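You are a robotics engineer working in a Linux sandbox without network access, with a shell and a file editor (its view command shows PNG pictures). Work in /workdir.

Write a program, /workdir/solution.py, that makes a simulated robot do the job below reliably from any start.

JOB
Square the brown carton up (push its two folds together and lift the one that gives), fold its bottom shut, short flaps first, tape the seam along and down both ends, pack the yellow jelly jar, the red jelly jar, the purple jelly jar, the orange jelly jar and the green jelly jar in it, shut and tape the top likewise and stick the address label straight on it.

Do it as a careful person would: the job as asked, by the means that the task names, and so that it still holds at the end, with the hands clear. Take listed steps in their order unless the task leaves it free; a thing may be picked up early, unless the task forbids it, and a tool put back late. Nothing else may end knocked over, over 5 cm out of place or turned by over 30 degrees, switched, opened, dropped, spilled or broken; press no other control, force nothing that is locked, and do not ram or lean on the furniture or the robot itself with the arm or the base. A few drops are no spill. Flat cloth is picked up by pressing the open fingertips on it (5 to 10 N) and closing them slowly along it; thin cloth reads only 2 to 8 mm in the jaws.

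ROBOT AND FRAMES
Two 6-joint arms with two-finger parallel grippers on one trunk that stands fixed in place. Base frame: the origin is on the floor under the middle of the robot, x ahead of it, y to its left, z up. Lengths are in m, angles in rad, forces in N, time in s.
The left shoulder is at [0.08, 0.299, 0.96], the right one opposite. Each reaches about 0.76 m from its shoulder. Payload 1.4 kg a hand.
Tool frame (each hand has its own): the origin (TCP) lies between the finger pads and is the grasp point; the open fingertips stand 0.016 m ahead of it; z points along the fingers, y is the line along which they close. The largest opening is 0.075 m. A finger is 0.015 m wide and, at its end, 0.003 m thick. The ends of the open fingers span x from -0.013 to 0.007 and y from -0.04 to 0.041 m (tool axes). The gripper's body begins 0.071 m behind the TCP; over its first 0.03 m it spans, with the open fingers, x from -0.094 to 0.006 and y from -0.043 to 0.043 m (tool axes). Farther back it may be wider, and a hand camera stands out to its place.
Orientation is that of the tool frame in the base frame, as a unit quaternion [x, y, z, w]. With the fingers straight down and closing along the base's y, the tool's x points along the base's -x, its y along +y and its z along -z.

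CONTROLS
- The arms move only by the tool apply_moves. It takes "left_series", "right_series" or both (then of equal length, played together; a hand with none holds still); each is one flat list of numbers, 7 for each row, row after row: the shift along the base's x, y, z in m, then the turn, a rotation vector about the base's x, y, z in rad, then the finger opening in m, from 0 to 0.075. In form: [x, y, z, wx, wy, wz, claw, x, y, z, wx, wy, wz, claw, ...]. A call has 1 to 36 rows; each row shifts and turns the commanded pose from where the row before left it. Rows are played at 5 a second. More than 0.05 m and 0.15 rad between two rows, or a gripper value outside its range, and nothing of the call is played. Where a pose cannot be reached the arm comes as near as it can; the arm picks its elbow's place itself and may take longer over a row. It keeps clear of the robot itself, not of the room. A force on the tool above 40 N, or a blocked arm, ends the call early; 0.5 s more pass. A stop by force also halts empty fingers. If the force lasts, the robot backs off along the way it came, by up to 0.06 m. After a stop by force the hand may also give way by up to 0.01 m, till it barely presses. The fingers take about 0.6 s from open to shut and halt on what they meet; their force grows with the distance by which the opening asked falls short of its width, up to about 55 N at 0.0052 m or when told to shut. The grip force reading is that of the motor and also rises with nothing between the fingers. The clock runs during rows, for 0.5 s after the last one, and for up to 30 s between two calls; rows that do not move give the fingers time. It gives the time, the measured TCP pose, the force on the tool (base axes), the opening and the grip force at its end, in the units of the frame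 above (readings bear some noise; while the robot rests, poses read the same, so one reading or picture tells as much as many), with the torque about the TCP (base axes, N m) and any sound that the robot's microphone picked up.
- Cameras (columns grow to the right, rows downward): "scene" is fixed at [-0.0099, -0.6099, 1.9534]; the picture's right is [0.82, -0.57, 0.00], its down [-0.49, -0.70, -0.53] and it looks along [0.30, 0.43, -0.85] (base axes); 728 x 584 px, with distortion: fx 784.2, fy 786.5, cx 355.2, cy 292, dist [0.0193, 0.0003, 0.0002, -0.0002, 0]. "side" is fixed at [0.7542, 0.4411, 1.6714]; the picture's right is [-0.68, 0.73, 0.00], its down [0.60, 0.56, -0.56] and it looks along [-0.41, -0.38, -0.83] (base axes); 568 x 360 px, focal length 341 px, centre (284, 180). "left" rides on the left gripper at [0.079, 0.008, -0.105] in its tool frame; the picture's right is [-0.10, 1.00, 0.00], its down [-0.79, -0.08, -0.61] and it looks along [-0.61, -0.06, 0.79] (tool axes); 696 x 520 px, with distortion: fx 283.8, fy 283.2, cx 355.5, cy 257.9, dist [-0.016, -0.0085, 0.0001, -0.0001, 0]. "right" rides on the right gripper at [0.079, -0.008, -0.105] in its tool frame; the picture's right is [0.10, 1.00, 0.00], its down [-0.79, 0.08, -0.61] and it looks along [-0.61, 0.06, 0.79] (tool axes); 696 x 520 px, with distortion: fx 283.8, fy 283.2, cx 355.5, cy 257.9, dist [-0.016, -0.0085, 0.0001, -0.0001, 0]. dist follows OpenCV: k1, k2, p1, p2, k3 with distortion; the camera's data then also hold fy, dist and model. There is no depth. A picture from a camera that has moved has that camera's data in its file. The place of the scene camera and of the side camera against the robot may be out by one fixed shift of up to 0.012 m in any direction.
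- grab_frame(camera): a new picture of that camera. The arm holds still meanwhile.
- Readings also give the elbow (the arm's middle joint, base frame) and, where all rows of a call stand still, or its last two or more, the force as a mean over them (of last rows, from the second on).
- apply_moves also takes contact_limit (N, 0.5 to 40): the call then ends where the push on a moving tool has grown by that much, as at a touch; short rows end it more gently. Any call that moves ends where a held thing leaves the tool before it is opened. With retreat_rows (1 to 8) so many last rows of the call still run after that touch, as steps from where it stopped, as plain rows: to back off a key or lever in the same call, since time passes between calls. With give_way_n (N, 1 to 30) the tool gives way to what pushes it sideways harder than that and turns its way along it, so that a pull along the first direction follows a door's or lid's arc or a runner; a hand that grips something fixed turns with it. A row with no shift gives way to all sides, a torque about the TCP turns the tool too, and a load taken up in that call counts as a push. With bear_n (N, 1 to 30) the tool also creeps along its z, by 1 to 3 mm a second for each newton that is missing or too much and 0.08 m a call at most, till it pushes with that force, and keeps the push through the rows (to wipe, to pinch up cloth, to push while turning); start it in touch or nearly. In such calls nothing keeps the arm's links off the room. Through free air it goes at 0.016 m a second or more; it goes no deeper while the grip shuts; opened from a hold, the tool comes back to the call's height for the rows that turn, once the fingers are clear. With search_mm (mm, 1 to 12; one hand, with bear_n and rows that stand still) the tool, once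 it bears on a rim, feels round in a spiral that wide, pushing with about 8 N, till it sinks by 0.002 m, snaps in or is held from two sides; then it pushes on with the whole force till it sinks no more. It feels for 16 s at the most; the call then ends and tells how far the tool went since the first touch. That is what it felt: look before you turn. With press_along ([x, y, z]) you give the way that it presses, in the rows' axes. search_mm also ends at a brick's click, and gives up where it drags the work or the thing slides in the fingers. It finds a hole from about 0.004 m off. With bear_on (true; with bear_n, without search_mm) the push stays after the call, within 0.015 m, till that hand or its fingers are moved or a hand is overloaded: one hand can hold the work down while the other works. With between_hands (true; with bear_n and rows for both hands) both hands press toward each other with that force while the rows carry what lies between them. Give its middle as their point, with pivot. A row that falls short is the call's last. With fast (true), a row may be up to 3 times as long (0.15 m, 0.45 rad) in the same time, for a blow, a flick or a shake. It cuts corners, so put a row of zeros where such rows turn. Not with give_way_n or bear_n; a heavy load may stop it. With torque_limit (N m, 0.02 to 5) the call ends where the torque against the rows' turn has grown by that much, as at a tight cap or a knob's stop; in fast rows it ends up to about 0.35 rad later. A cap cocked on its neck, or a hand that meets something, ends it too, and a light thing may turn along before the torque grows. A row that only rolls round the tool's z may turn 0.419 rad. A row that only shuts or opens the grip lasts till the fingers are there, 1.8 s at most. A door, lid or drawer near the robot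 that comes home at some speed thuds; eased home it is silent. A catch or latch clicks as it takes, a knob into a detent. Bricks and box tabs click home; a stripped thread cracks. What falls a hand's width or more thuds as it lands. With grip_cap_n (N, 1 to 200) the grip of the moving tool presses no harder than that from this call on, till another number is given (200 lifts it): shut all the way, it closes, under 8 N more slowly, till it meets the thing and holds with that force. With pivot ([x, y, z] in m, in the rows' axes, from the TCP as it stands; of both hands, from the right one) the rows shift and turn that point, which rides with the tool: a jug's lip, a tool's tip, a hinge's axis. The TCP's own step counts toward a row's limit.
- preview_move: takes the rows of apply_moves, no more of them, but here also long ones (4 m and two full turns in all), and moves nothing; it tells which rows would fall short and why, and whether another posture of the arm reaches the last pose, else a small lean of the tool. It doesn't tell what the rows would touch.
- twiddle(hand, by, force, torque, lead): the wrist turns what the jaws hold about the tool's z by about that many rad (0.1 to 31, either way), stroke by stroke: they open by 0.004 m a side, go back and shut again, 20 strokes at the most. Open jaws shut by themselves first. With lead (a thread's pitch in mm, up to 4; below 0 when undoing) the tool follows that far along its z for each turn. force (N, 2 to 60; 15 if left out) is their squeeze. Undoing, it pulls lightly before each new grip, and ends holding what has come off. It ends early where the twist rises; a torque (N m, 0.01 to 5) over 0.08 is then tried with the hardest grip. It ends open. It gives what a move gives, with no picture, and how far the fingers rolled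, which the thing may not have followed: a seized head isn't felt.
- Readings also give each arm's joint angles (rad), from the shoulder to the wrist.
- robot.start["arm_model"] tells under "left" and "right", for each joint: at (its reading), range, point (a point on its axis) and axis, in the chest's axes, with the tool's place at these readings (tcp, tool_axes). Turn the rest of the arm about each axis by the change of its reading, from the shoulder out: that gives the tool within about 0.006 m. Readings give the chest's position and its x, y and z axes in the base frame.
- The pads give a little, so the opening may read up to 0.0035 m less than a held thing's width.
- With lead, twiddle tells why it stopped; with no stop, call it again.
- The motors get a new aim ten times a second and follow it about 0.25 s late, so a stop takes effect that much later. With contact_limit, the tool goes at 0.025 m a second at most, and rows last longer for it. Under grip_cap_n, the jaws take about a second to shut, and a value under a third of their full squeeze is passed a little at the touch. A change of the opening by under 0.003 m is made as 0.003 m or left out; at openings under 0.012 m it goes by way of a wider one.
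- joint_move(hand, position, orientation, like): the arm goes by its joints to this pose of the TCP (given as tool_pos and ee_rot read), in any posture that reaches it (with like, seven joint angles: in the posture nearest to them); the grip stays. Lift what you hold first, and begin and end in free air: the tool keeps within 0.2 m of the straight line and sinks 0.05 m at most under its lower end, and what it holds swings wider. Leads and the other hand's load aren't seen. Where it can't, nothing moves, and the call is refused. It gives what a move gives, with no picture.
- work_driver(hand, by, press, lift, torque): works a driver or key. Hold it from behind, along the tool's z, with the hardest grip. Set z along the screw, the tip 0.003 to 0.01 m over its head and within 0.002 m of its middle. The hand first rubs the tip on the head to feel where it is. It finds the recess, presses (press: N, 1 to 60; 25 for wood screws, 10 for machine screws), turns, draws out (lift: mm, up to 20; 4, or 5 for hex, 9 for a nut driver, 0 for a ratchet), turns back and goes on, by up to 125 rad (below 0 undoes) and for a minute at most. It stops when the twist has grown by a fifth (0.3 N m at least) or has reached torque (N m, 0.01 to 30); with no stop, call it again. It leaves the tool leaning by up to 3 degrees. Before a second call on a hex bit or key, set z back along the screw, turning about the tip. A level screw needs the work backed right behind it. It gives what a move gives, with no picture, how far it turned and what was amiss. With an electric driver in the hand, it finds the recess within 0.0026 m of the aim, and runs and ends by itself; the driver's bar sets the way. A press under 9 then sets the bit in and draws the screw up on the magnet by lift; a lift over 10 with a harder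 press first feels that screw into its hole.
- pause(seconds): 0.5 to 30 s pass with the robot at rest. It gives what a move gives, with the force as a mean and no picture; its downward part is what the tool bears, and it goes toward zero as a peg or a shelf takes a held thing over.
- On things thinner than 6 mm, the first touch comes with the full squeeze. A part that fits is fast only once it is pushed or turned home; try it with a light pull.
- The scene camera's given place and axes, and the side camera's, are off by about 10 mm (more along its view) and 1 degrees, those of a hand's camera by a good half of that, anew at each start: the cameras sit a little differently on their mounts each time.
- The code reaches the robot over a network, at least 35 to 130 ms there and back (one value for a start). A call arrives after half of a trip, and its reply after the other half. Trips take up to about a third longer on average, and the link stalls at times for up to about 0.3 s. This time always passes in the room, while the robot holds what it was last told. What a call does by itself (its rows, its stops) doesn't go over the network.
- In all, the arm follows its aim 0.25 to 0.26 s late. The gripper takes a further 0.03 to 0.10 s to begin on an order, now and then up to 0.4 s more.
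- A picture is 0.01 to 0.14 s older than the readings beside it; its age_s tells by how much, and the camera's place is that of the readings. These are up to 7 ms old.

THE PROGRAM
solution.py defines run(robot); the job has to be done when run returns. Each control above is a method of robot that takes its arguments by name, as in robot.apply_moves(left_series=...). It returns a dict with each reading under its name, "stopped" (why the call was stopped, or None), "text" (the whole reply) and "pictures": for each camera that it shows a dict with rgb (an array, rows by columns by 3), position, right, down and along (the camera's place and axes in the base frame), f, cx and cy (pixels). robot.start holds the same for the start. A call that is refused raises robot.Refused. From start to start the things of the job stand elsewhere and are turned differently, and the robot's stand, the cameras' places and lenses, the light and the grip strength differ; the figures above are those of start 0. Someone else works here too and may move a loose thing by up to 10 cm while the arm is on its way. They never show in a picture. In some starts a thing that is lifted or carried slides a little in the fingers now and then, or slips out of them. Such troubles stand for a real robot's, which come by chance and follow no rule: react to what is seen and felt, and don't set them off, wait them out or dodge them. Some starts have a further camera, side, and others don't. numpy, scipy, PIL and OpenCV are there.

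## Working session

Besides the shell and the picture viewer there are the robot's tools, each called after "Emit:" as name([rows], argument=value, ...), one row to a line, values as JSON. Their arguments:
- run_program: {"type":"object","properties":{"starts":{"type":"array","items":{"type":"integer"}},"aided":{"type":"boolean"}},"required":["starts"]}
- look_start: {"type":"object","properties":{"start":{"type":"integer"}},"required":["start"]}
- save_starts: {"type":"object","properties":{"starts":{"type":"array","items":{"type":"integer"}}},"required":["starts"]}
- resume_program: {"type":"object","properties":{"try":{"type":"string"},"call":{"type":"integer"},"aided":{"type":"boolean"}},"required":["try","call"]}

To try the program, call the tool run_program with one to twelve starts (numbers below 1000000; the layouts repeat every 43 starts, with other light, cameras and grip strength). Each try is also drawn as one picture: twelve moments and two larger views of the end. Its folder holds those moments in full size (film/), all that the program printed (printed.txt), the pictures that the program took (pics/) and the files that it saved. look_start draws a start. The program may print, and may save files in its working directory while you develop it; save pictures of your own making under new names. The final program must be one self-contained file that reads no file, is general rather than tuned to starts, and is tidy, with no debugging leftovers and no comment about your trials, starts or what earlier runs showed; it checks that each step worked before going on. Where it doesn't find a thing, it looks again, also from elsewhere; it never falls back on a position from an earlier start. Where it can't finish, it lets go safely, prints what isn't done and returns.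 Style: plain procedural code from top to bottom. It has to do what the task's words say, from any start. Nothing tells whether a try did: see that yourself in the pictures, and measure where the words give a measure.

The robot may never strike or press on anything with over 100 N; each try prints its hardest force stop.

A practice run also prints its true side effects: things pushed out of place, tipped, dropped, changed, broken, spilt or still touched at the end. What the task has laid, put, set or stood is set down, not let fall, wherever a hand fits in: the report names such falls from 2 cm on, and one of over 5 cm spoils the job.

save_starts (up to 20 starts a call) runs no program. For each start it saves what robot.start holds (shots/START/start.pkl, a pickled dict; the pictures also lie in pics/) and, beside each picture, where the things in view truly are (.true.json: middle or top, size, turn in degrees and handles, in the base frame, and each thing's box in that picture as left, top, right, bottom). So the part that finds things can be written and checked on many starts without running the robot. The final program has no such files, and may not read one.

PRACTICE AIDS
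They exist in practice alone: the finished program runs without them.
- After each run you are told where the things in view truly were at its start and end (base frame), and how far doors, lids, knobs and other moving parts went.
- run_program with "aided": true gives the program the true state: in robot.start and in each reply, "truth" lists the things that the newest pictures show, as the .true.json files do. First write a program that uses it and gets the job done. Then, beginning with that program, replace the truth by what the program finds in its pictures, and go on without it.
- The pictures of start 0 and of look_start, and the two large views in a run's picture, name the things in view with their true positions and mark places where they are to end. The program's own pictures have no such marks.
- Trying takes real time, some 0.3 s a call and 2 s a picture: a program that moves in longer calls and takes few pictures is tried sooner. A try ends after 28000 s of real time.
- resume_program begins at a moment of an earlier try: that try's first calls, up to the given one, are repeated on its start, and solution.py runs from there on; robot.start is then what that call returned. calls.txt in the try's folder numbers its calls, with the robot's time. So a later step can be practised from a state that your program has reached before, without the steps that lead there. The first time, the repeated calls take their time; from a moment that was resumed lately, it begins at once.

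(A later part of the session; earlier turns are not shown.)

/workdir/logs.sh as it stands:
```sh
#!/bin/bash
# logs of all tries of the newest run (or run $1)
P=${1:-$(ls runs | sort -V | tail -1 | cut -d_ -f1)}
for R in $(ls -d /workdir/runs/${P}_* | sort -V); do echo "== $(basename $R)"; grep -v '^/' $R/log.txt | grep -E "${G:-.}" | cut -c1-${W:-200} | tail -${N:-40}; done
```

Emit:
run_program(starts=[0,1,3,5,8,12,19,23,29,35], aided=true)

```text
start 0: the program ran to its end; ended at 752 s after 413 calls; force stops 0; side effects: none; picture: runs/124_start0/film.png
truly, at the start (base frame, m): brown carton middle [0.471, 0.103, 0.742], turned -99.0 degrees; jelly jar middle [0.396, 0.29, 0.772], turned 55.0 degrees; brown carton inside top [0.427, 0.11, 0.818], turned -99.0 degrees; jelly jar middle [0.346, 0.448, 0.772], turned -96.0 degrees; jelly jar middle [0.46, 0.433, 0.772], turned 130.0 degrees; jelly jar middle [0.391, -0.45, 0.772], turned 171.0 degrees; jelly jar middle [0.492, -0.428, 0.772], turned 122.0 degrees; address label middle [0.542, 0.301, 0.815], turned -89.0 degrees; brown carton left bottom flap middle [0.393, 0.151, 0.748], turned to 0.0 degrees (shut 90.0, open 0.0); brown carton front bottom flap middle [0.383, 0.117, 0.742], turned to 0.0 degrees (shut 90.0, open 0.0); brown carton left wall middle [0.477, 0.138, 0.748], turned to 2.0 degrees (shut 90.0, open 0.0); label feeder middle [0.568, 0.302, 0.777], turned -89.0 degrees; red tape gun middle [0.499, -0.254, 0.769], turned 5.0 degrees; brown carton left top flap middle [0.561, 0.124, 0.748], turned to 0.0 degrees (shut 90.0, open 0.0); parcel twine middle [0.61, -0.44, 0.778], turned -90.0 degrees; brown carton front top flap middle [0.559, 0.089, 0.742],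 turned to 0.0 degrees (shut 90.0, open 0.0)
truly, at the end (base frame, m): brown carton middle [0.367, -0.018, 0.866], turned -88.0 degrees; jelly jar middle [0.406, 0.311, 0.773], turned -13.0 degrees; brown carton inside top [0.444, -0.016, 0.911], turned -88.0 degrees; jelly jar middle [0.346, 0.448, 0.772], turned -96.0 degrees; jelly jar middle [0.46, 0.433, 0.772], turned 130.0 degrees; jelly jar middle [0.391, -0.45, 0.772], turned 171.0 degrees; jelly jar middle [0.492, -0.428, 0.772], turned 122.0 degrees; address label middle [0.542, 0.301, 0.815], turned -89.0 degrees; brown carton right wall middle [0.447, -0.13, 0.866], turned to 88.0 degrees (shut 90.0, open 0.0); brown carton right bottom flap middle [0.447, -0.092, 0.913], turned to 90.0 degrees (shut 90.0, open 0.0); brown carton left wall middle [0.441, 0.094, 0.866], turned to 88.0 degrees (shut 90.0, open 0.0); brown carton left bottom flap middle [0.441, 0.055, 0.913], turned to 90.0 degrees (shut 90.0, open 0.0); brown carton front bottom flap middle [0.405, -0.017, 0.917], turned to 90.3 degrees (shut 90.0, open 0.0); brown carton right top flap middle [0.447, -0.129, 0.782], turned to 1.2 degrees (shut 90.0, open 0.0); brown carton left top flap middle [0.441, 0.094, 0.782], turned to -1.2 degrees (shut 90.0, open 0.0); red tape gun middle [0.499, -0.263, 0.769], turned 5.0 degrees
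truly, parts that move: brown carton left bottom flap turns from 90 (shut) to 0 (open) degrees: 0 at the start, 0 to 103.8 on the way, 90 at the end; brown carton front bottom flap turns from 90 (shut) to 0 (open) degrees: 0 at the start, -9.3 to 90.3 on the way, 90.3 at the end; brown carton left wall turns from 90 (shut) to 0 (open) degrees: 2 at the start, 2 to 106.6 on the way, 88 at the end; brown carton left top flap turns from 90 (shut) to 0 (open) degrees: 0 at the start, -1.3 to 0 on the way, -1.2 at the end; brown carton front top flap turns from 90 (shut) to 0 (open) degrees: 0 at the start, -5.9 to 2.1 on the way, 1.4 at the end; brown carton right bottom flap turns from 90 (shut) to 0 (open) degrees: -0 at the start, -0.8 to 110.9 on the way, 90 at the end; brown carton right wall turns from 90 (shut) to 0 (open) degrees: 2 at the start, 2 to 92.1 on the way, 88 at the end; brown carton right top flap turns from 90 (shut) to 0 (open) degrees: -0 at the start, -0 to 1.3 on the way, 1.2 at the end
shut and tape: a move was stopped (stopped in row 26 (left hand): the arm was blocked; the commanded pose is now the measured one)
turn over: the carton is not to be seen
turn over: the carton is not to be seen
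turn over: the carton is not to be seen
turn over: the carton is not to be seen
turn over: the carton is not to be seen

start 1: the program ran to its end; ended at 971 s after 520 calls; force stops 0; side effects: pc jar on the floor; pc gun is still touched; pc jar was dropped, not set down; picture: runs/124_start1/film.png
truly, at the start (base frame, m): brown carton middle [0.484, -0.119, 0.742], turned -62.0 degrees; jelly jar middle [0.536, 0.262, 0.772], turned -148.0 degrees; brown carton inside top [0.444, -0.14, 0.818], turned -62.0 degrees; jelly jar middle [0.624, 0.28, 0.772], turned -137.0 degrees; jelly jar middle [0.449, 0.091, 0.772], turned -89.0 degrees; jelly jar middle [0.407, -0.589, 0.772], turned -6.0 degrees; jelly jar middle [0.506, -0.574, 0.772], turned -143.0 degrees; address label middle [0.638, 0.14, 0.815], turned -79.0 degrees; brown carton back bottom flap middle [0.475, -0.293, 0.751], turned to 0.0 degrees (shut 90.0, open 0.0); brown carton right bottom flap middle [0.495, -0.323, 0.744], turned to -0.0 degrees (shut 90.0, open 0.0); gift tag box middle [0.62, 0.385, 0.755], turned -82.0 degrees; red tape gun middle [0.559, -0.433, 0.769], turned 10.0 degrees; brown carton front bottom flap middle [0.405, -0.161, 0.742], turned to 0.0 degrees (shut 90.0, open 0.0)
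truly, at the end (base frame, m): brown carton middle [0.367, 0.063, 0.866], turned -118.0 degrees; jelly jar middle [0.467, 0.404, 0.773], turned -38.0 degrees; brown carton inside top [0.434, 0.027, 0.911], turned -118.0 degrees; jelly jar middle [0.46, 0.506, 0.033], turned -7.0 degrees; jelly jar middle [0.439, 0.305, 0.773], turned -19.0 degrees; jelly jar middle [0.407, -0.589, 0.772], turned -6.0 degrees; jelly jar middle [0.506, -0.574, 0.772], turned -143.0 degrees; address label middle [0.638, 0.14, 0.815], turned -79.0 degrees; brown carton right bottom flap middle [0.399, -0.04, 0.913], turned to 90.0 degrees (shut 90.0, open 0.0); red tape gun middle [0.472, -0.024, 1.001], turned 7.0 degrees; brown carton front bottom flap middle [0.401, 0.045, 0.917], turned to 90.3 degrees (shut 90.0, open 0.0); brown carton back bottom flap middle [0.467, 0.006, 0.917], turned to 90.3 degrees (shut 90.0, open 0.0); brown carton right wall middle [0.381, -0.073, 0.866], turned to 88.8 degrees (shut 90.0, open 0.0); brown carton left bottom flap middle [0.468, 0.09, 0.913], turned to 90.0 degrees (shut 90.0, open 0.0); brown carton back wall middle [0.501, -0.013, 0.866], turned to 91.2 degrees (shut 90.0, open 0.0); brown carton right top flap middle [0.381, -0.072, 0.782], turned to 1.2 degrees (shut 90.0, open 0.0)
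truly, parts that move: brown carton back bottom flap turns from 90 (shut) to 0 (open) degrees: 0 at the start, -11.3 to 90.3 on the way, 90.3 at the end; brown carton right bottom flap turns from 90 (shut) to 0 (open) degrees: -0 at the start, -1.6 to 111.4 on the way, 90 at the end; brown carton front bottom flap turns from 90 (shut) to 0 (open) degrees: 0 at the start, -9.6 to 90.3 on the way, 90.3 at the end; brown carton left bottom flap turns from 90 (shut) to 0 (open) degrees: 0 at the start, -0.5 to 105.2 on the way, 90 at the end; brown carton back wall turns from 90 (shut) to 0 (open) degrees: 178 at the start, 69.9 to 178 on the way, 91.2 at the end; brown carton left wall turns from 90 (shut) to 0 (open) degrees: 2 at the start, 2 to 110.1 on the way, 88.8 at the end; brown carton back top flap turns from 90 (shut) to 0 (open) degrees: 0 at the start, -0.4 to 0.9 on the way, 0.5 at the end; brown carton left top flap turns from 90 (shut) to 0 (open) degrees: 0 at the start, -1.3 to 0 on the way, -1.2 at the end
shut and tape: a move was stopped (stopped in row 5 (left hand): the arm was blocked; the commanded pose is now the measured one)
shut and tape: the tape gun is not to be seen
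shut and tape: the tape gun is not to be seen
shut and tape: the tape gun is not to be seen
shut and tape: the tape gun is not to be seen

start 3: the program ran to its end; ended at 627 s after 321 calls; force stops 0; side effects: none; picture: runs/124_start3/film.png
truly, at the start (base frame, m): brown carton middle [0.495, 0.035, 0.742], turned -90.0 degrees; jelly jar middle [0.468, 0.208, 0.772], turned 140.0 degrees; brown carton inside top [0.45, 0.035, 0.818], turned -90.0 degrees; jelly jar middle [0.554, 0.397, 0.772], turned -69.0 degrees; jelly jar middle [0.424, 0.398, 0.772], turned 12.0 degrees; jelly jar middle [0.407, -0.493, 0.772], turned 92.0 degrees; jelly jar middle [0.571, -0.491, 0.772], turned 111.0 degrees; address label middle [0.59, 0.255, 0.815], turned -90.0 degrees; red tape gun middle [0.539, -0.353, 0.769], turned 5.0 degrees; brown carton right bottom flap middle [0.41, -0.15, 0.744], turned to -0.0 degrees (shut 90.0, open 0.0); gift tag box middle [0.62, 0.485, 0.755], turned -82.0 degrees; brown carton back bottom flap middle [0.406, -0.115, 0.751], turned to 0.0 degrees (shut 90.0, open 0.0); brown carton right wall middle [0.495, -0.15, 0.744], turned to 2.0 degrees (shut 90.0, open 0.0)
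truly, at the end (base frame, m): brown carton middle [0.322, 0.007, 0.866], turned -130.0 degrees; jelly jar middle [0.456, 0.303, 0.773], turned -127.0 degrees; brown carton inside top [0.38, -0.042, 0.911], turned -130.0 degrees; jelly jar middle [0.554, 0.397, 0.772], turned -69.0 degrees; jelly jar middle [0.424, 0.398, 0.772], turned 12.0 degrees; jelly jar middle [0.407, -0.493, 0.772], turned 92.0 degrees; jelly jar middle [0.571, -0.491, 0.772], turned 111.0 degrees; address label middle [0.59, 0.255, 0.815], turned -90.0 degrees; brown carton right wall middle [0.306, -0.13, 0.866], turned to 87.4 degrees (shut 90.0, open 0.0); brown carton right bottom flap middle [0.331, -0.102, 0.913], turned to 91.0 degrees (shut 90.0, open 0.0); brown carton back bottom flap middle [0.433, -0.096, 0.955], turned to 3.7 degrees (shut 90.0, open 0.0); brown carton right top flap middle [0.306, -0.129, 0.782], turned to 1.4 degrees (shut 90.0, open 0.0); brown carton front bottom flap middle [0.321, 0.008, 0.955], turned to -1.3 degrees (shut 90.0, open 0.0); brown carton back wall middle [0.434, -0.097, 0.866], turned to 92.6 degrees (shut 90.0, open 0.0); brown carton left bottom flap middle [0.432, 0.019, 0.939], turned to 47.6 degrees (shut 90.0, open 0.0); brown carton left wall middle [0.451, 0.04, 0.866], turned to 87.4 degrees (shut 90.0, open 0.0)
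truly, parts that move: brown carton right bottom flap turns from 90 (shut) to 0 (open) degrees: -0 at the start, -0 to 117.8 on the way, 91 at the end; brown carton back bottom flap turns from 90 (shut) to 0 (open) degrees: 0 at the start, -8.2 to 18.9 on the way, 3.7 at the end; brown carton right wall turns from 90 (shut) to 0 (open) degrees: 2 at the start, 2 to 93.1 on the way, 87.4 at the end; brown carton back wall turns from 90 (shut) to 0 (open) degrees: 178 at the start, 70.3 to 178 on the way, 92.6 at the end; brown carton left bottom flap turns from 90 (shut) to 0 (open) degrees: 0 at the start, 0 to 98.5 on the way, 47.6 at the end; brown carton right top flap turns from 90 (shut) to 0 (open) degrees: -0 at the start, -0 to 4 on the way, 1.4 at the end; brown carton front bottom flap turns from 90 (shut) to 0 (open) degrees: 0 at the start, -9 to 1.1 on the way, -1.3 at the end; brown carton left wall turns from 90 (shut) to 0 (open) degrees: 2 at the start, 2 to 109.7 on the way, 87.4 at the end
shut and tape: the far flap is jammed
shut and tape: the carton is not to be seen
shut and tape: the carton is not to be seen
shut and tape: the carton is not to be seen
shut and tape: the carton is not to be seen

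start 5: the program ran to its end; ended at 771 s after 408 calls; force stops 0; side effects: none; picture: runs/124_start5/film.png
truly, at the start (base frame, m): brown carton middle [0.475, 0.031, 0.743], turned -111.0 degrees; jelly jar middle [0.492, 0.316, 0.772], turned 178.0 degrees; brown carton inside top [0.433, 0.047, 0.82], turned -111.0 degrees; jelly jar middle [0.385, 0.391, 0.772], turned -88.0 degrees; jelly jar middle [0.496, 0.416, 0.772], turned -75.0 degrees; jelly jar middle [0.439, -0.452, 0.772], turned 23.0 degrees; jelly jar middle [0.527, -0.472, 0.772], turned 128.0 degrees; address label middle [0.641, 0.354, 0.815], turned -88.0 degrees; brown carton right wall middle [0.41, -0.142, 0.744], turned to 2.0 degrees (shut 90.0, open 0.0); brown carton right bottom flap middle [0.33, -0.112, 0.744], turned to -0.0 degrees (shut 90.0, open 0.0); brown carton right top flap middle [0.489, -0.172, 0.745], turned to 0.3 degrees (shut 90.0, open 0.0); brown carton back wall middle [0.422, -0.109, 0.751], turned to 178.0 degrees (shut 90.0, open 0.0); red tape gun middle [0.553, -0.226, 0.769], turned 19.0 degrees; brown carton back bottom flap middle [0.339, -0.078, 0.751], turned to 0.0 degrees (shut 90.0, open 0.0); brown carton back top flap middle [0.505, -0.14, 0.751], turned to 0.2 degrees (shut 90.0, open 0.0); parcel twine middle [0.66, -0.44, 0.778], turned -90.0 degrees
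truly, at the end (base frame, m): brown carton middle [0.321, 0.032, 0.866], turned -132.0 degrees; jelly jar middle [0.492, 0.316, 0.772], turned 178.0 degrees; brown carton inside top [0.378, -0.019, 0.911], turned -132.0 degrees; jelly jar middle [0.385, 0.391, 0.772], turned -88.0 degrees; jelly jar middle [0.496, 0.416, 0.772], turned -75.0 degrees; jelly jar middle [0.439, -0.452, 0.772], turned 23.0 degrees; jelly jar middle [0.527, -0.472, 0.772], turned 128.0 degrees; address label middle [0.641, 0.354, 0.815], turned -88.0 degrees; brown carton right wall middle [0.302, -0.106, 0.866], turned to 87.3 degrees (shut 90.0, open 0.0); brown carton right bottom flap middle [0.328, -0.079, 0.904], turned to 103.9 degrees (shut 90.0, open 0.0); brown carton back bottom flap middle [0.429, -0.074, 0.955], turned to 4.2 degrees (shut 90.0, open 0.0); brown carton front bottom flap middle [0.321, 0.032, 0.955], turned to -0.9 degrees (shut 90.0, open 0.0); brown carton back wall middle [0.431, -0.075, 0.866], turned to 92.7 degrees (shut 90.0, open 0.0); brown carton right top flap middle [0.302, -0.105, 0.782], turned to 1.3 degrees (shut 90.0, open 0.0); brown carton left bottom flap middle [0.427, 0.038, 0.932], turned to 61.4 degrees (shut 90.0, open 0.0); brown carton left wall middle [0.451, 0.062, 0.866], turned to 87.3 degrees (shut 90.0, open 0.0)
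truly, parts that move: brown carton right wall turns from 90 (shut) to 0 (open) degrees: 2 at the start, 2 to 92.7 on the way, 87.3 at the end; brown carton right bottom flap turns from 90 (shut) to 0 (open) degrees: -0 at the start, -1.6 to 119.9 on the way, 103.9 at the end; brown carton right top flap turns from 90 (shut) to 0 (open) degrees: 0.3 at the start, -9.3 to 4.2 on the way, 1.3 at the end; brown carton back wall turns from 90 (shut) to 0 (open) degrees: 178 at the start, 72.1 to 178 on the way, 92.7 at the end; brown carton back bottom flap turns from 90 (shut) to 0 (open) degrees: 0 at the start, -14.1 to 21.2 on the way, 4.2 at the end; brown carton back top flap turns from 90 (shut) to 0 (open) degrees: 0.2 at the start, -0.4 to 1.2 on the way, 0.4 at the end; brown carton left bottom flap turns from 90 (shut) to 0 (open) degrees: 0 at the start, 0 to 103.7 on the way, 61.4 at the end; brown carton front bottom flap turns from 90 (shut) to 0 (open) degrees: 0 at the start, -9.1 to 0.4 on the way, -0.9 at the end
shut and tape: the carton is not to be seen
shut and tape: the carton is not to be seen
shut and tape: the carton is not to be seen
shut and tape: the far flap is jammed
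shut and tape: the carton is not to be seen

start 8: the program ran to its end; ended at 962 s after 515 calls; force stops 0; side effects: none; picture: runs/124_start8/film.png
truly, at the start (base frame, m): brown carton middle [0.495, 0.035, 0.742], turned -90.0 degrees; jelly jar middle [0.493, 0.191, 0.772], turned -1.0 degrees; brown carton inside top [0.45, 0.035, 0.818], turned -90.0 degrees; jelly jar middle [0.366, 0.319, 0.772], turned 104.0 degrees; jelly jar middle [0.477, 0.387, 0.772], turned -10.0 degrees; jelly jar middle [0.358, -0.485, 0.772], turned -152.0 degrees; jelly jar middle [0.504, -0.492, 0.772], turned -132.0 degrees; address label middle [0.59, 0.255, 0.815], turned -90.0 degrees; red tape gun middle [0.539, -0.353, 0.769], turned 5.0 degrees; brown carton right bottom flap middle [0.41, -0.15, 0.744], turned to -0.0 degrees (shut 90.0, open 0.0); brown carton back bottom flap middle [0.406, -0.115, 0.751], turned to 0.0 degrees (shut 90.0, open 0.0)
truly, at the end (base frame, m): brown carton middle [0.32, 0.049, 0.866], turned -124.0 degrees; jelly jar middle [0.376, 0.418, 0.773], turned 69.0 degrees; brown carton inside top [0.384, 0.006, 0.911], turned -124.0 degrees; jelly jar middle [0.366, 0.319, 0.772], turned 104.0 degrees; jelly jar middle [0.477, 0.387, 0.772], turned -10.0 degrees; jelly jar middle [0.358, -0.485, 0.772], turned -152.0 degrees; jelly jar middle [0.504, -0.492, 0.772], turned -132.0 degrees; address label middle [0.59, 0.255, 0.815], turned -90.0 degrees; brown carton right wall middle [0.32, -0.089, 0.866], turned to 87.4 degrees (shut 90.0, open 0.0); brown carton right bottom flap middle [0.342, -0.058, 0.914], turned to 88.8 degrees (shut 90.0, open 0.0); brown carton front bottom flap middle [0.346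, 0.032, 0.94], turned to 52.9 degrees (shut 90.0, open 0.0); brown carton left bottom flap middle [0.422, 0.066, 0.914], turned to 88.8 degrees (shut 90.0, open 0.0); brown carton left wall middle [0.445, 0.096, 0.866], turned to 87.4 degrees (shut 90.0, open 0.0); brown carton back bottom flap middle [0.419, -0.025, 0.94], turned to 53.1 degrees (shut 90.0, open 0.0); brown carton right top flap middle [0.319, -0.089, 0.782], turned to -0.5 degrees (shut 90.0, open 0.0); brown carton back wall middle [0.444, -0.042, 0.866], turned to 92.6 degrees (shut 90.0, open 0.0)
truly, parts that move: brown carton right bottom flap turns from 90 (shut) to 0 (open) degrees: -0 at the start, -0 to 117 on the way, 88.8 at the end; brown carton back bottom flap turns from 90 (shut) to 0 (open) degrees: 0 at the start, -8.3 to 90.3 on the way, 53.1 at the end; brown carton right wall turns from 90 (shut) to 0 (open) degrees: 2 at the start, 2 to 93.2 on the way, 87.4 at the end; brown carton back wall turns from 90 (shut) to 0 (open) degrees: 178 at the start, 71.2 to 178 on the way, 92.6 at the end; brown carton left bottom flap turns from 90 (shut) to 0 (open) degrees: 0 at the start, 0 to 105.9 on the way, 88.8 at the end; brown carton right top flap turns from 90 (shut) to 0 (open) degrees: -0 at the start, -0.6 to 4.1 on the way, -0.5 at the end; brown carton front bottom flap turns from 90 (shut) to 0 (open) degrees: 0 at the start, -9.7 to 90.3 on the way, 52.9 at the end; brown carton left wall turns from 90 (shut) to 0 (open) degrees: 2 at the start, 2 to 108.8 on the way, 87.4 at the end
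shut and tape: the carton is not to be seen
shut and tape: the carton is not to be seen
shut and tape: the far flap is jammed
shut and tape: no free way for the right arm
shut and tape: no free way for the right arm

start 12: the program ran to its end; ended at 996 s after 626 calls; force stops 0; side effects: none; picture: runs/124_start12/film.png
truly, at the start (base frame, m): brown carton middle [0.43, 0.078, 0.742], turned -85.0 degrees; jelly jar middle [0.421, 0.277, 0.772], turned 39.0 degrees; brown carton inside top [0.385, 0.073, 0.818], turned -85.0 degrees; jelly jar middle [0.329, 0.382, 0.772], turned 164.0 degrees; jelly jar middle [0.443, 0.386, 0.772], turned 77.0 degrees; jelly jar middle [0.521, -0.428, 0.772], turned 117.0 degrees; jelly jar middle [0.368, -0.501, 0.772], turned 4.0 degrees; address label middle [0.579, 0.319, 0.815], turned -110.0 degrees; red tape gun middle [0.464, -0.248, 0.769], turned 6.0 degrees; parcel twine middle [0.61, -0.49, 0.778], turned -90.0 degrees; brown carton right bottom flap middle [0.363, -0.115, 0.744], turned to -0.0 degrees (shut 90.0, open 0.0); brown carton back bottom flap middle [0.356, -0.08, 0.751], turned to 0.0 degrees (shut 90.0, open 0.0); brown carton right wall middle [0.447, -0.107, 0.744], turned to 2.0 degrees (shut 90.0, open 0.0); gift tag box middle [0.57, 0.535, 0.755], turned -82.0 degrees; brown carton back wall middle [0.444, -0.071, 0.751], turned to 178.0 degrees (shut 90.0, open 0.0)
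truly, at the end (base frame, m): brown carton middle [0.43, 0.078, 0.742], turned -85.0 degrees; jelly jar middle [0.421, 0.277, 0.772], turned 39.0 degrees; brown carton inside top [0.385, 0.073, 0.818], turned -85.0 degrees; jelly jar middle [0.329, 0.382, 0.772], turned 164.0 degrees; jelly jar middle [0.443, 0.386, 0.772], turned 77.0 degrees; jelly jar middle [0.521, -0.428, 0.772], turned 117.0 degrees; jelly jar middle [0.368, -0.501, 0.772], turned 4.0 degrees; address label middle [0.579, 0.319, 0.815], turned -110.0 degrees; red tape gun middle [0.464, -0.248, 0.769], turned 6.0 degrees; brown carton right bottom flap middle [0.363, -0.115, 0.744], turned to -0.0 degrees (shut 90.0, open 0.0); brown carton left bottom flap middle [0.342, 0.105, 0.748], turned to 0.0 degrees (shut 90.0, open 0.0); brown carton back bottom flap middle [0.356, -0.08, 0.751], turned to 0.0 degrees (shut 90.0, open 0.0); brown carton left wall middle [0.426, 0.113, 0.748], turned to 2.0 degrees (shut 90.0, open 0.0); brown carton front bottom flap middle [0.341, 0.069, 0.742], turned to 0.0 degrees (shut 90.0, open 0.0); brown carton right wall middle [0.447, -0.107, 0.744], turned to 2.0 degrees (shut 90.0, open 0.0); brown carton back wall middle [0.444, -0.071, 0.751], turned to 178.0 degrees (shut 90.0, open 0.0)
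truly, parts that move: brown carton right bottom flap turns from 90 (shut) to 0 (open) degrees: -0 at the start, -0 to -0 on the way, -0 at the end; brown carton back bottom flap turns from 90 (shut) to 0 (open) degrees: 0 at the start, 0 to 0 on the way, 0 at the end; brown carton right wall turns from 90 (shut) to 0 (open) degrees: 2 at the start, 2 to 2 on the way, 2 at the end; brown carton back wall turns from 90 (shut) to 0 (open) degrees: 178 at the start, 178 to 178 on the way, 178 at the end; brown carton left bottom flap turns from 90 (shut) to 0 (open) degrees: 0 at the start, 0 to 0 on the way, 0 at the end; brown carton left wall turns from 90 (shut) to 0 (open) degrees: 2 at the start, 2 to 2 on the way, 2 at the end; brown carton left top flap turns from 90 (shut) to 0 (open) degrees: 0 at the start, 0 to 0 on the way, 0 at the end; brown carton front bottom flap turns from 90 (shut) to 0 (open) degrees: 0 at the start, 0 to 0 on the way, 0 at the end
survey: not found: orange
survey: not found: orange
survey: not found: orange
survey: not found: orange
survey: not found: orange

start 19: the program ran to its end; ended at 1119 s after 603 calls; force stops 0; side effects: none; picture: runs/124_start19/film.png
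truly, at the start (base frame, m): brown carton middle [0.445, -0.015, 0.742], turned -90.0 degrees; jelly jar middle [0.467, 0.13, 0.772], turned 1.0 degrees; brown carton inside top [0.4, -0.015, 0.818], turned -90.0 degrees; jelly jar middle [0.424, 0.219, 0.772], turned 160.0 degrees; jelly jar middle [0.413, 0.328, 0.772], turned 97.0 degrees; jelly jar middle [0.313, -0.53, 0.772], turned 24.0 degrees; jelly jar middle [0.51, -0.565, 0.772], turned -152.0 degrees; address label middle [0.54, 0.205, 0.815], turned -90.0 degrees; gift tag box middle [0.57, 0.435, 0.755], turned -82.0 degrees; red tape gun middle [0.489, -0.403, 0.769], turned 5.0 degrees; brown carton right bottom flap middle [0.36, -0.2, 0.744], turned to -0.0 degrees (shut 90.0, open 0.0); label feeder middle [0.566, 0.205, 0.777], turned -90.0 degrees; brown carton back bottom flap middle [0.356, -0.165, 0.751], turned to 0.0 degrees (shut 90.0, open 0.0); brown carton right wall middle [0.445, -0.2, 0.744], turned to 2.0 degrees (shut 90.0, open 0.0); parcel twine middle [0.61, -0.59, 0.778], turned -90.0 degrees
truly, at the end (base frame, m): jelly jar middle [0.388, 0.485, 0.773], turned 54.0 degrees; brown carton inside top [0.391, 0.035, 0.911], turned -114.0 degrees; jelly jar middle [0.463, 0.422, 0.773], turned -19.0 degrees; jelly jar middle [0.413, 0.328, 0.772], turned 97.0 degrees; jelly jar middle [0.313, -0.53, 0.772], turned 24.0 degrees; jelly jar middle [0.51, -0.565, 0.772], turned -152.0 degrees; address label middle [0.54, 0.205, 0.815], turned -90.0 degrees; red tape gun middle [0.512, -0.402, 0.769], turned 4.0 degrees; brown carton left bottom flap middle [0.419, 0.101, 0.913], turned to 90.0 degrees (shut 90.0, open 0.0); brown carton left wall middle [0.436, 0.136, 0.866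], turned to 88.6 degrees (shut 90.0, open 0.0); brown carton front bottom flap middle [0.356, 0.051, 0.917], turned to 90.3 degrees (shut 90.0, open 0.0); parcel twine middle [0.61, -0.59, 0.778], turned -90.0 degrees; brown carton left top flap middle [0.436, 0.136, 0.782], turned to -0.0 degrees (shut 90.0, open 0.0); brown carton back bottom flap middle [0.425, 0.017, 0.917], turned to 90.2 degrees (shut 90.0, open 0.0); brown carton right bottom flap middle [0.361, -0.034, 0.913], turned to 90.0 degrees (shut 90.0, open 0.0); brown carton back wall middle [0.46, 0.001, 0.866], turned to 91.4 degrees (shut 90.0, open 0.0)
truly, parts that move: brown carton right bottom flap turns from 90 (shut) to 0 (open) degrees: -0 at the start, -1.6 to 110.3 on the way, 90 at the end; brown carton back bottom flap turns from 90 (shut) to 0 (open) degrees: 0 at the start, -13.4 to 90.3 on the way, 90.2 at the end; brown carton right wall turns from 90 (shut) to 0 (open) degrees: 2 at the start, 2 to 109.5 on the way, 88.6 at the end; brown carton back wall turns from 90 (shut) to 0 (open) degrees: 178 at the start, 70.5 to 178 on the way, 91.4 at the end; brown carton right top flap turns from 90 (shut) to 0 (open) degrees: -0 at the start, -0 to 1.2 on the way, 1.1 at the end; brown carton back top flap turns from 90 (shut) to 0 (open) degrees: 0 at the start, -6.9 to 0.4 on the way, -0.5 at the end; brown carton left bottom flap turns from 90 (shut) to 0 (open) degrees: 0 at the start, 0 to 100.7 on the way, 90 at the end; brown carton left wall turns from 90 (shut) to 0 (open) degrees: 2 at the start, 2 to 109.5 on the way, 88.6 at the end
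survey: not found: orange
shut and tape: a move was stopped (stopped in row 30 (left hand): the arm was blocked; the commanded pose is now the measured one)
shut and tape: a move was stopped (stopped in row 3 (left hand): the arm was blocked; the commanded pose is now the measured one)
shut and tape: a move was stopped (stopped in row 3 (left hand): the arm was blocked; the commanded pose is now the measured one)
shut and tape: the tape does not cover the seam
shut and tape: a move was stopped (stopped in row 30 (left hand): the arm was blocked; the commanded pose is now the measured one)

start 23: the program ran to its end; ended at 876 s after 448 calls; force stops 0; side effects: none; picture: runs/124_start23/film.png
truly, at the start (base frame, m): brown carton middle [0.405, 0.157, 0.742], turned -70.0 degrees; jelly jar middle [0.577, 0.444, 0.772], turned -117.0 degrees; brown carton inside top [0.363, 0.141, 0.818], turned -70.0 degrees; jelly jar middle [0.491, 0.373, 0.772], turned -78.0 degrees; jelly jar middle [0.473, 0.448, 0.772], turned -176.0 degrees; jelly jar middle [0.392, -0.538, 0.772], turned -51.0 degrees; jelly jar middle [0.462, -0.402, 0.772], turned -53.0 degrees; address label middle [0.586, 0.25, 0.815], turned -95.0 degrees; red tape gun middle [0.501, -0.274, 0.769], turned -5.0 degrees; parcel twine middle [0.61, -0.49, 0.778], turned -90.0 degrees; gift tag box middle [0.57, 0.535, 0.755], turned -82.0 degrees; brown carton right bottom flap middle [0.389, -0.046, 0.744], turned to -0.0 degrees (shut 90.0, open 0.0); brown carton left bottom flap middle [0.313, 0.16, 0.748], turned to 0.0 degrees (shut 90.0, open 0.0); brown carton left wall middle [0.393, 0.19, 0.748], turned to 2.0 degrees (shut 90.0, open 0.0)
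truly, at the end (base frame, m): brown carton middle [0.354, 0.061, 0.866], turned -120.0 degrees; jelly jar middle [0.577, 0.444, 0.772], turned -117.0 degrees; brown carton inside top [0.421, 0.023, 0.911], turned -120.0 degrees; jelly jar middle [0.491, 0.373, 0.772], turned -78.0 degrees; jelly jar middle [0.473, 0.448, 0.772], turned -176.0 degrees; jelly jar middle [0.392, -0.538, 0.772], turned -51.0 degrees; jelly jar middle [0.462, -0.402, 0.772], turned -53.0 degrees; address label middle [0.582, 0.258, 0.815], turned -100.0 degrees; red tape gun middle [0.499, -0.274, 0.769], turned -5.0 degrees; brown carton right wall middle [0.364, -0.076, 0.866], turned to 88.7 degrees (shut 90.0, open 0.0); brown carton right top flap middle [0.364, -0.075, 0.782], turned to 0.4 degrees (shut 90.0, open 0.0); brown carton right bottom flap middle [0.384, -0.043, 0.913], turned to 90.0 degrees (shut 90.0, open 0.0); brown carton front bottom flap middle [0.387, 0.042, 0.917], turned to 90.3 degrees (shut 90.0, open 0.0); brown carton left bottom flap middle [0.456, 0.085, 0.913], turned to 90.0 degrees (shut 90.0, open 0.0); brown carton back wall middle [0.486, -0.019, 0.866], turned to 91.3 degrees (shut 90.0, open 0.0); brown carton back top flap middle [0.486, -0.019, 0.778], turned to -0.2 degrees (shut 90.0, open 0.0)
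truly, parts that move: brown carton right bottom flap turns from 90 (shut) to 0 (open) degrees: -0 at the start, -1 to 109.7 on the way, 90 at the end; brown carton left bottom flap turns from 90 (shut) to 0 (open) degrees: 0 at the start, -1.1 to 104.8 on the way, 90 at the end; brown carton left wall turns from 90 (shut) to 0 (open) degrees: 2 at the start, 2 to 109.2 on the way, 88.7 at the end; brown carton left top flap turns from 90 (shut) to 0 (open) degrees: 0 at the start, -1.3 to 0 on the way, -1.2 at the end; brown carton front bottom flap turns from 90 (shut) to 0 (open) degrees: 0 at the start, -13.8 to 90.3 on the way, 90.3 at the end; brown carton front top flap turns from 90 (shut) to 0 (open) degrees: 0 at the start, -6 to 2.3 on the way, 1.1 at the end; brown carton back bottom flap turns from 90 (shut) to 0 (open) degrees: 0 at the start, -14.9 to 90.3 on the way, 90.3 at the end; brown carton back wall turns from 90 (shut) to 0 (open) degrees: 178 at the start, 70.8 to 178 on the way, 91.3 at the end
shut and tape: the tape did not stick along the seam
shut and tape: the tape gun is not to be seen
shut and tape: the tape gun is not to be seen
shut and tape: the tape gun is not to be seen
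shut and tape: the tape gun is not to be seen

start 29: the program ran to its end; ended at 1145 s after 671 calls; force stops 0; side effects: pc jar on the floor; picture: runs/124_start29/film.png
truly, at the start (base frame, m): brown carton middle [0.531, -0.134, 0.742], turned -101.0 degrees; jelly jar middle [0.426, 0.252, 0.772], turned -111.0 degrees; brown carton inside top [0.487, -0.125, 0.818], turned -101.0 degrees; jelly jar middle [0.39, 0.053, 0.772], turned -41.0 degrees; jelly jar middle [0.397, 0.387, 0.772], turned 24.0 degrees; jelly jar middle [0.411, -0.617, 0.772], turned -58.0 degrees; jelly jar middle [0.526, -0.633, 0.772], turned -31.0 degrees; address label middle [0.562, 0.119, 0.815], turned -66.0 degrees; brown carton back bottom flap middle [0.415, -0.264, 0.751], turned to 0.0 degrees (shut 90.0, open 0.0); brown carton right wall middle [0.496, -0.315, 0.744], turned to 2.0 degrees (shut 90.0, open 0.0); gift tag box middle [0.62, 0.385, 0.755], turned -82.0 degrees; brown carton back wall middle [0.502, -0.281, 0.751], turned to 178.0 degrees (shut 90.0, open 0.0); red tape gun middle [0.588, -0.478, 0.769], turned -10.0 degrees; brown carton right top flap middle [0.579, -0.331, 0.744], turned to -0.0 degrees (shut 90.0, open 0.0)
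truly, at the end (base frame, m): brown carton middle [0.469, -0.027, 0.792], turned -112.0 degrees; jelly jar middle [0.413, 0.073, 0.78], turned 143.0 degrees; brown carton inside top [0.398, 0.002, 0.748], turned -112.0 degrees; jelly jar middle [0.367, 0.818, 0.025], turned -6.0 degrees; jelly jar middle [0.397, 0.387, 0.772], turned 24.0 degrees; jelly jar middle [0.411, -0.617, 0.772], turned -58.0 degrees; jelly jar middle [0.449, -0.518, 0.773], turned -45.0 degrees; address label middle [0.562, 0.119, 0.815], turned -66.0 degrees; brown carton right top flap middle [0.355, -0.103, 0.877], turned to 0.9 degrees (shut 90.0, open 0.0); brown carton left top flap middle [0.439, 0.104, 0.877], turned to -1.2 degrees (shut 90.0, open 0.0); brown carton right wall middle [0.354, -0.104, 0.792], turned to 88.2 degrees (shut 90.0, open 0.0); brown carton back top flap middle [0.325, 0.026, 0.881], turned to 0.2 degrees (shut 90.0, open 0.0); brown carton left wall middle [0.439, 0.103, 0.792], turned to 88.2 degrees (shut 90.0, open 0.0); brown carton front top flap middle [0.468, -0.027, 0.881], turned to 0.8 degrees (shut 90.0, open 0.0); brown carton back wall middle [0.325, 0.026, 0.792], turned to 91.8 degrees (shut 90.0, open 0.0); brown carton right bottom flap middle [0.368, -0.068, 0.746], turned to 89.9 degrees (shut 90.0, open 0.0)
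truly, parts that move: brown carton back bottom flap turns from 90 (shut) to 0 (open) degrees: 0 at the start, -10.3 to 90.3 on the way, 90.2 at the end; brown carton right wall turns from 90 (shut) to 0 (open) degrees: 2 at the start, 2 to 90.8 on the way, 88.2 at the end; brown carton back wall turns from 90 (shut) to 0 (open) degrees: 178 at the start, 72.2 to 178 on the way, 91.8 at the end; brown carton right top flap turns from 90 (shut) to 0 (open) degrees: -0 at the start, -0 to 5.2 on the way, 0.9 at the end; brown carton back top flap turns from 90 (shut) to 0 (open) degrees: 0 at the start, 0 to 1.3 on the way, 0.2 at the end; brown carton front bottom flap turns from 90 (shut) to 0 (open) degrees: 0 at the start, -4 to 90.3 on the way, 90.2 at the end; brown carton left bottom flap turns from 90 (shut) to 0 (open) degrees: 0 at the start, 0 to 106.8 on the way, 89.9 at the end; brown carton right bottom flap turns from 90 (shut) to 0 (open) degrees: -0 at the start, -1.6 to 115.7 on the way, 89.9 at the end
pack jar: the red is not to be seen
pack jar: the red is not to be seen
pack jar: the red is not to be seen
pack jar: the red is not to be seen
pack jar: the red is not to be seen

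start 35: the program ran to its end; ended at 1393 s after 793 calls; force stops 0; side effects: none; picture: runs/124_start35/film.png
truly, at the start (base frame, m): brown carton middle [0.439, -0.116, 0.742], turned -90.0 degrees; jelly jar middle [0.68, 0.044, 0.772], turned 154.0 degrees; brown carton inside top [0.394, -0.116, 0.818], turned -90.0 degrees; jelly jar middle [0.456, 0.096, 0.772], turned -66.0 degrees; jelly jar middle [0.407, 0.291, 0.772], turned 63.0 degrees; jelly jar middle [0.486, -0.624, 0.772], turned -18.0 degrees; jelly jar middle [0.564, -0.642, 0.772], turned 17.0 degrees; address label middle [0.608, 0.156, 0.815], turned -92.0 degrees; brown carton right bottom flap middle [0.353, -0.3, 0.744], turned to -0.0 degrees (shut 90.0, open 0.0); brown carton back bottom flap middle [0.349, -0.265, 0.751], turned to 0.0 degrees (shut 90.0, open 0.0); brown carton right wall middle [0.438, -0.301, 0.744], turned to 2.0 degrees (shut 90.0, open 0.0); brown carton back wall middle [0.438, -0.266, 0.751], turned to 178.0 degrees (shut 90.0, open 0.0); gift tag box middle [0.62, 0.385, 0.755], turned -82.0 degrees; red tape gun middle [0.54, -0.474, 0.769], turned 4.0 degrees
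truly, at the end (base frame, m): brown carton middle [0.354, 0.075, 0.866], turned -117.0 degrees; jelly jar middle [0.413, -0.392, 0.765], turned -29.0 degrees; brown carton inside top [0.423, 0.04, 0.911], turned -117.0 degrees; jelly jar middle [0.449, 0.415, 0.773], turned -22.0 degrees; jelly jar middle [0.397, 0.314, 0.773], turned 26.0 degrees; jelly jar middle [0.486, -0.624, 0.772], turned -18.0 degrees; jelly jar middle [0.373, -0.527, 0.773], turned 46.0 degrees; address label middle [0.608, 0.156, 0.815], turned -92.0 degrees; red tape gun middle [0.555, -0.497, 0.769], turned -5.0 degrees; parcel twine middle [0.66, -0.64, 0.778], turned -90.0 degrees; brown carton front bottom flap middle [0.388, 0.058, 0.917], turned to 90.3 degrees (shut 90.0, open 0.0); brown carton left bottom flap middle [0.454, 0.104, 0.913], turned to 90.0 degrees (shut 90.0, open 0.0); brown carton left wall middle [0.473, 0.137, 0.866], turned to 88.1 degrees (shut 90.0, open 0.0); brown carton front top flap middle [0.355, 0.075, 0.778], turned to 0.6 degrees (shut 90.0, open 0.0); brown carton left top flap middle [0.473, 0.138, 0.782], turned to -1.2 degrees (shut 90.0, open 0.0); brown carton back bottom flap middle [0.455, 0.018, 0.917], turned to 90.3 degrees (shut 90.0, open 0.0)
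truly, parts that move: brown carton right bottom flap turns from 90 (shut) to 0 (open) degrees: -0 at the start, -1.4 to 111.7 on the way, 90 at the end; brown carton back bottom flap turns from 90 (shut) to 0 (open) degrees: 0 at the start, -11.7 to 90.3 on the way, 90.3 at the end; brown carton right wall turns from 90 (shut) to 0 (open) degrees: 2 at the start, 2 to 94.7 on the way, 88.1 at the end; brown carton back wall turns from 90 (shut) to 0 (open) degrees: 178 at the start, 68 to 178 on the way, 91.9 at the end; brown carton back top flap turns from 90 (shut) to 0 (open) degrees: 0 at the start, 0 to 1.1 on the way, 1.1 at the end; brown carton front bottom flap turns from 90 (shut) to 0 (open) degrees: 0 at the start, -7.2 to 90.3 on the way, 90.3 at the end; brown carton left bottom flap turns from 90 (shut) to 0 (open) degrees: 0 at the start, -0.7 to 107.2 on the way, 90 at the end; brown carton left wall turns from 90 (shut) to 0 (open) degrees: 2 at the start, 2 to 112 on the way, 88.1 at the end
shut and tape: the tape did not stick
shut and tape: the tape did not stick along the seam
shut and tape: a move was stopped (stopped in row 5 (right hand): the held thing left the tool; the commanded pose is now the measured one)
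shut and tape: the tape did not stick along the seam
shut and tape: the tape did not stick along the seam
```

```bash
cd /workdir; awk 'NR%12==1' /tmp/mem.log | tr '\n' ';'; sort -k2 -n /tmp/mem.log | tail -1; pkill -f 'seq 1 400'; G='STEP|TROUB|FAIL|DONE|survey' W=175 N=14 ./logs.sh | sed 's/ < persist.*//; s/; the commanded pose is now the measured one//; s/play:[0-9]* < //g; s/move_both:[0-9]* < move:[0-9]* < //; s/STEP \([0-9]*\) [a-z ]*/S\1 /' | grep -v '^0: S0\|FAIL' | awk '{k=$0; sub(/^[0-9]*: /,"",k); if(k!=p) print; p=k}'
```

```text
23:48:55 357 1 0.66;23:52:57 2497 21 10.09;23:57:01 2518 21 15.19;00:01:03 2319 21 2.25;00:05:04 2223 21 2.04;00:09:05 2345 21 2.37;00:13:06 2343 21 2.40;00:17:07 2370 21 3.00;00:21:09 2407 21 2.33;00:25:10 2212 19 1.53;00:29:11 1675 15 1.15;00:33:12 1533 13 1.13;00:37:13 999 7 0.60;00:41:13 546 3 0.05;00:45:14 545 3 0.04;00:49:14 408 1 1.32;23:54:59 2575 21 12.96
== 124_start0
40: survey 0.67 0.75 0.87 0.76 0.75 0.69 0.76 0.76 0.76 [ 1 0 0 2 -1 -1] [ 1 0 0 1 -2 3]
40: S1 76 500
109: S2 201 836
302: TROUBLE shut and tape: a move was stopped (stopped in row 26 (left hand): the arm was blocked) move_both:
335: S3 614 1874
355: TROUBLE turn over: the carton is not to be seen see_carton:60 < tip_over:37 < turn_over:114
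368: TROUBLE turn over: the carton is not to be seen see_carton:60
== 124_start1
40: survey 0.65 0.75 0.87 0.77 0.69 0.74 0.78 0.72 0.79 [ 1 0 0 3 0 -1] [ 0 0 0 1 2 -2]
40: S1 79 555
218: S2 432 1367
380: TROUBLE shut and tape: a move was stopped (stopped in row 5 (left hand): the arm was blocked) move_both:1
413: TROUBLE shut and tape: the tape gun is not to be seen seek:40 < approach:59 < take_gun:30 < tape_left_half:176 < shut_and_tape:100
== 124_start3
40: survey 0.71 0.74 0.86 0.74 0.75 0.73 0.72 0.75 0.78 [ 1 0 0 2 0 -1] [ 1 0 0 0 -1 1]
40: S1 77 523
103: S2 198 840
175: TROUBLE shut and tape: the far flap is jammed turn_far_flap:161 < bend_long_flaps:173 < fold_shut:80 < shut_and_tape:94
243: TROUBLE shut and tape: the carton is not to be seen see_carton:60 < straddle_short_flaps:143 < fold_short_flaps:73 < fold_shut:79 < shut_and_tape:94
266: TROUBLE shut and tape: the carton is not to be seen see_carton:60 < fold_short_flaps:69 < fold_shut:79 < shut_and_tape:94
== 124_start5
40: survey 0.66 0.74 0.91 0.77 0.72 0.66 0.77 0.71 0.79 [-1 0 0 0 -1 4] [-2 0 0 3 1 4]
40: S1 76 535
107: S2 203 894
156: TROUBLE shut and tape: the carton is not to be seen see_carton:60 < straddle_short_flaps:143 < fold_short_flaps:73 < fold_shut:79 < shut_and_tape:94
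201: TROUBLE shut and tape: the carton is not to be seen see_carton:60 < change_holding_hand:124 < fold_short_flaps:71 < fold_shut:79 < shut_and_tape:94
333: TROUBLE shut and tape: the far flap is jammed turn_far_flap:161 < bend_long_flaps:173 < fold_shut:80 < shut_and_tape:94
401: TROUBLE shut and tape: the carton is not to be seen see_carton:60 < straddle_short_flaps:143 < fold_short_flaps:73 < fold_shut:79 < shut_and_tape:94
== 124_start8
40: survey 0.67 0.73 0.88 0.77 0.71 0.68 0.73 0.72 0.81 [-1 0 0 1 -1 -1] [-1 0 0 3 0 -1]
40: S1 77 532
106: S2 202 834
154: TROUBLE shut and tape: the carton is not to be seen see_carton:60 < straddle_short_flaps:143 < fold_short_flaps:73 < fold_shut:79 < shut_and_tape:94
309: TROUBLE shut and tape: the far flap is jammed turn_far_flap:161 < bend_long_flaps:173 < fold_shut:80 < shut_and_tape:94
452: TROUBLE shut and tape: no free way for the right arm route:91 < travel:99 < hover:127 < tape_right_half:168 < shut_and_tape:95
== 124_start12
116: survey 0.68 0.7 0.89 0.72 0.69 0.71 0.27 0.72 0.28 [-1 0 0 0 -1 6] [-1 0 0 3 0 -2]
116: TROUBLE survey: not found: orange survey:46 < survey:111
242: survey 0.28 0.25 [-1 0 0 0 -1 6] [-1 0 0 3 0 -2]
242: TROUBLE survey: not found: orange survey:46 < survey:111
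368: survey 0.29 0.24 [-1 0 0 0 -1 6] [-1 0 0 3 0 -2]
368: TROUBLE survey: not found: orange survey:46 < survey:111
494: survey 0.29 0.24 [-1 0 0 0 -1 6] [-1 0 0 3 0 -2]
494: TROUBLE survey: not found: orange survey:46 < survey:111
620: survey 0.27 0.27 [-1 0 0 1 -1 6] [-1 0 0 3 0 -2]
620: TROUBLE survey: not found: orange survey:46 < survey:111
== 124_start19
116: survey 0.68 0.76 0.83 0.76 0.75 0.75 0.35 0.69 0.35 [ 2 0 0 2 0 -3] [ 1 0 0 -2 2 -2]
116: TROUBLE survey: not found: orange survey:46 < survey:111
166: survey 0.67 0.77 [ 2 0 0 2 0 -2] [ 1 0 0 -2 2 -2]
166: S1 282 1003
269: S2 494 1438
462: TROUBLE shut and tape: a move was stopped (stopped in row 30 (left hand): the arm was blocked) move_both:
475: TROUBLE shut and tape: a move was stopped (stopped in row 3 (left hand): the arm was blocked) move_both:1
525: TROUBLE shut and tape: the tape does not cover the seam shut_and_tape:109
582: TROUBLE shut and tape: a move was stopped (stopped in row 30 (left hand): the arm was blocked) move_both:
== 124_start23
40: survey 0.66 0.73 0.86 0.72 0.73 0.69 0.77 0.75 0.77 [ 2 -1 0 1 0 -3] [ 1 0 0 -2 1 2]
40: S1 78 520
107: S2 260 1016
296: TROUBLE shut and tape: the tape did not stick along the seam end_strip:123 < tape_left_half:188 < shut_and_tape:100
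328: TROUBLE shut and tape: the tape gun is not to be seen seek:40 < approach:59 < take_gun:30 < tape_left_half:176 < shut_and_tape:100
== 124_start29
40: survey 0.7 0.61 0.85 0.72 0.73 0.7 0.77 0.65 0.74 [-2 0 0 -3 2 -2] [-1 0 0 -1 -1 0]
40: S1 76 537
136: S2 255 959
351: S3 647 1912
391: S4 729 2063
421: S5 773 2148
465: TROUBLE pack jar: the red is not to be seen seek:40 < see_thing:49 < approach:62 < take_jar:37 < pack_jar:126
515: TROUBLE pack jar: the red is not to be seen seek:40 < pack_jar:121
== 124_start35
40: survey 0.68 0.58 0.84 0.71 0.73 0.64 0.73 0.66 0.75 [-2 0 0 1 2 2] [ 0 0 0 3 -1 -1]
40: S1 75 513
268: S2 475 1410
440: TROUBLE shut and tape: the tape did not stick tape_end_wall:101 < begin_strip:111 < tape_right_half:170 < shut_and_tape:95
558: TROUBLE shut and tape: the tape did not stick along the seam end_strip:123 < tape_left_half:188 < shut_and_tape:100
597: TROUBLE shut and tape: a move was stopped (stopped in row 5 (right hand): the held thing left the tool) m
702: TROUBLE shut and tape: the tape did not stick along the seam end_strip:123 < tape_left_half:188 < shut_and_tape:100
```

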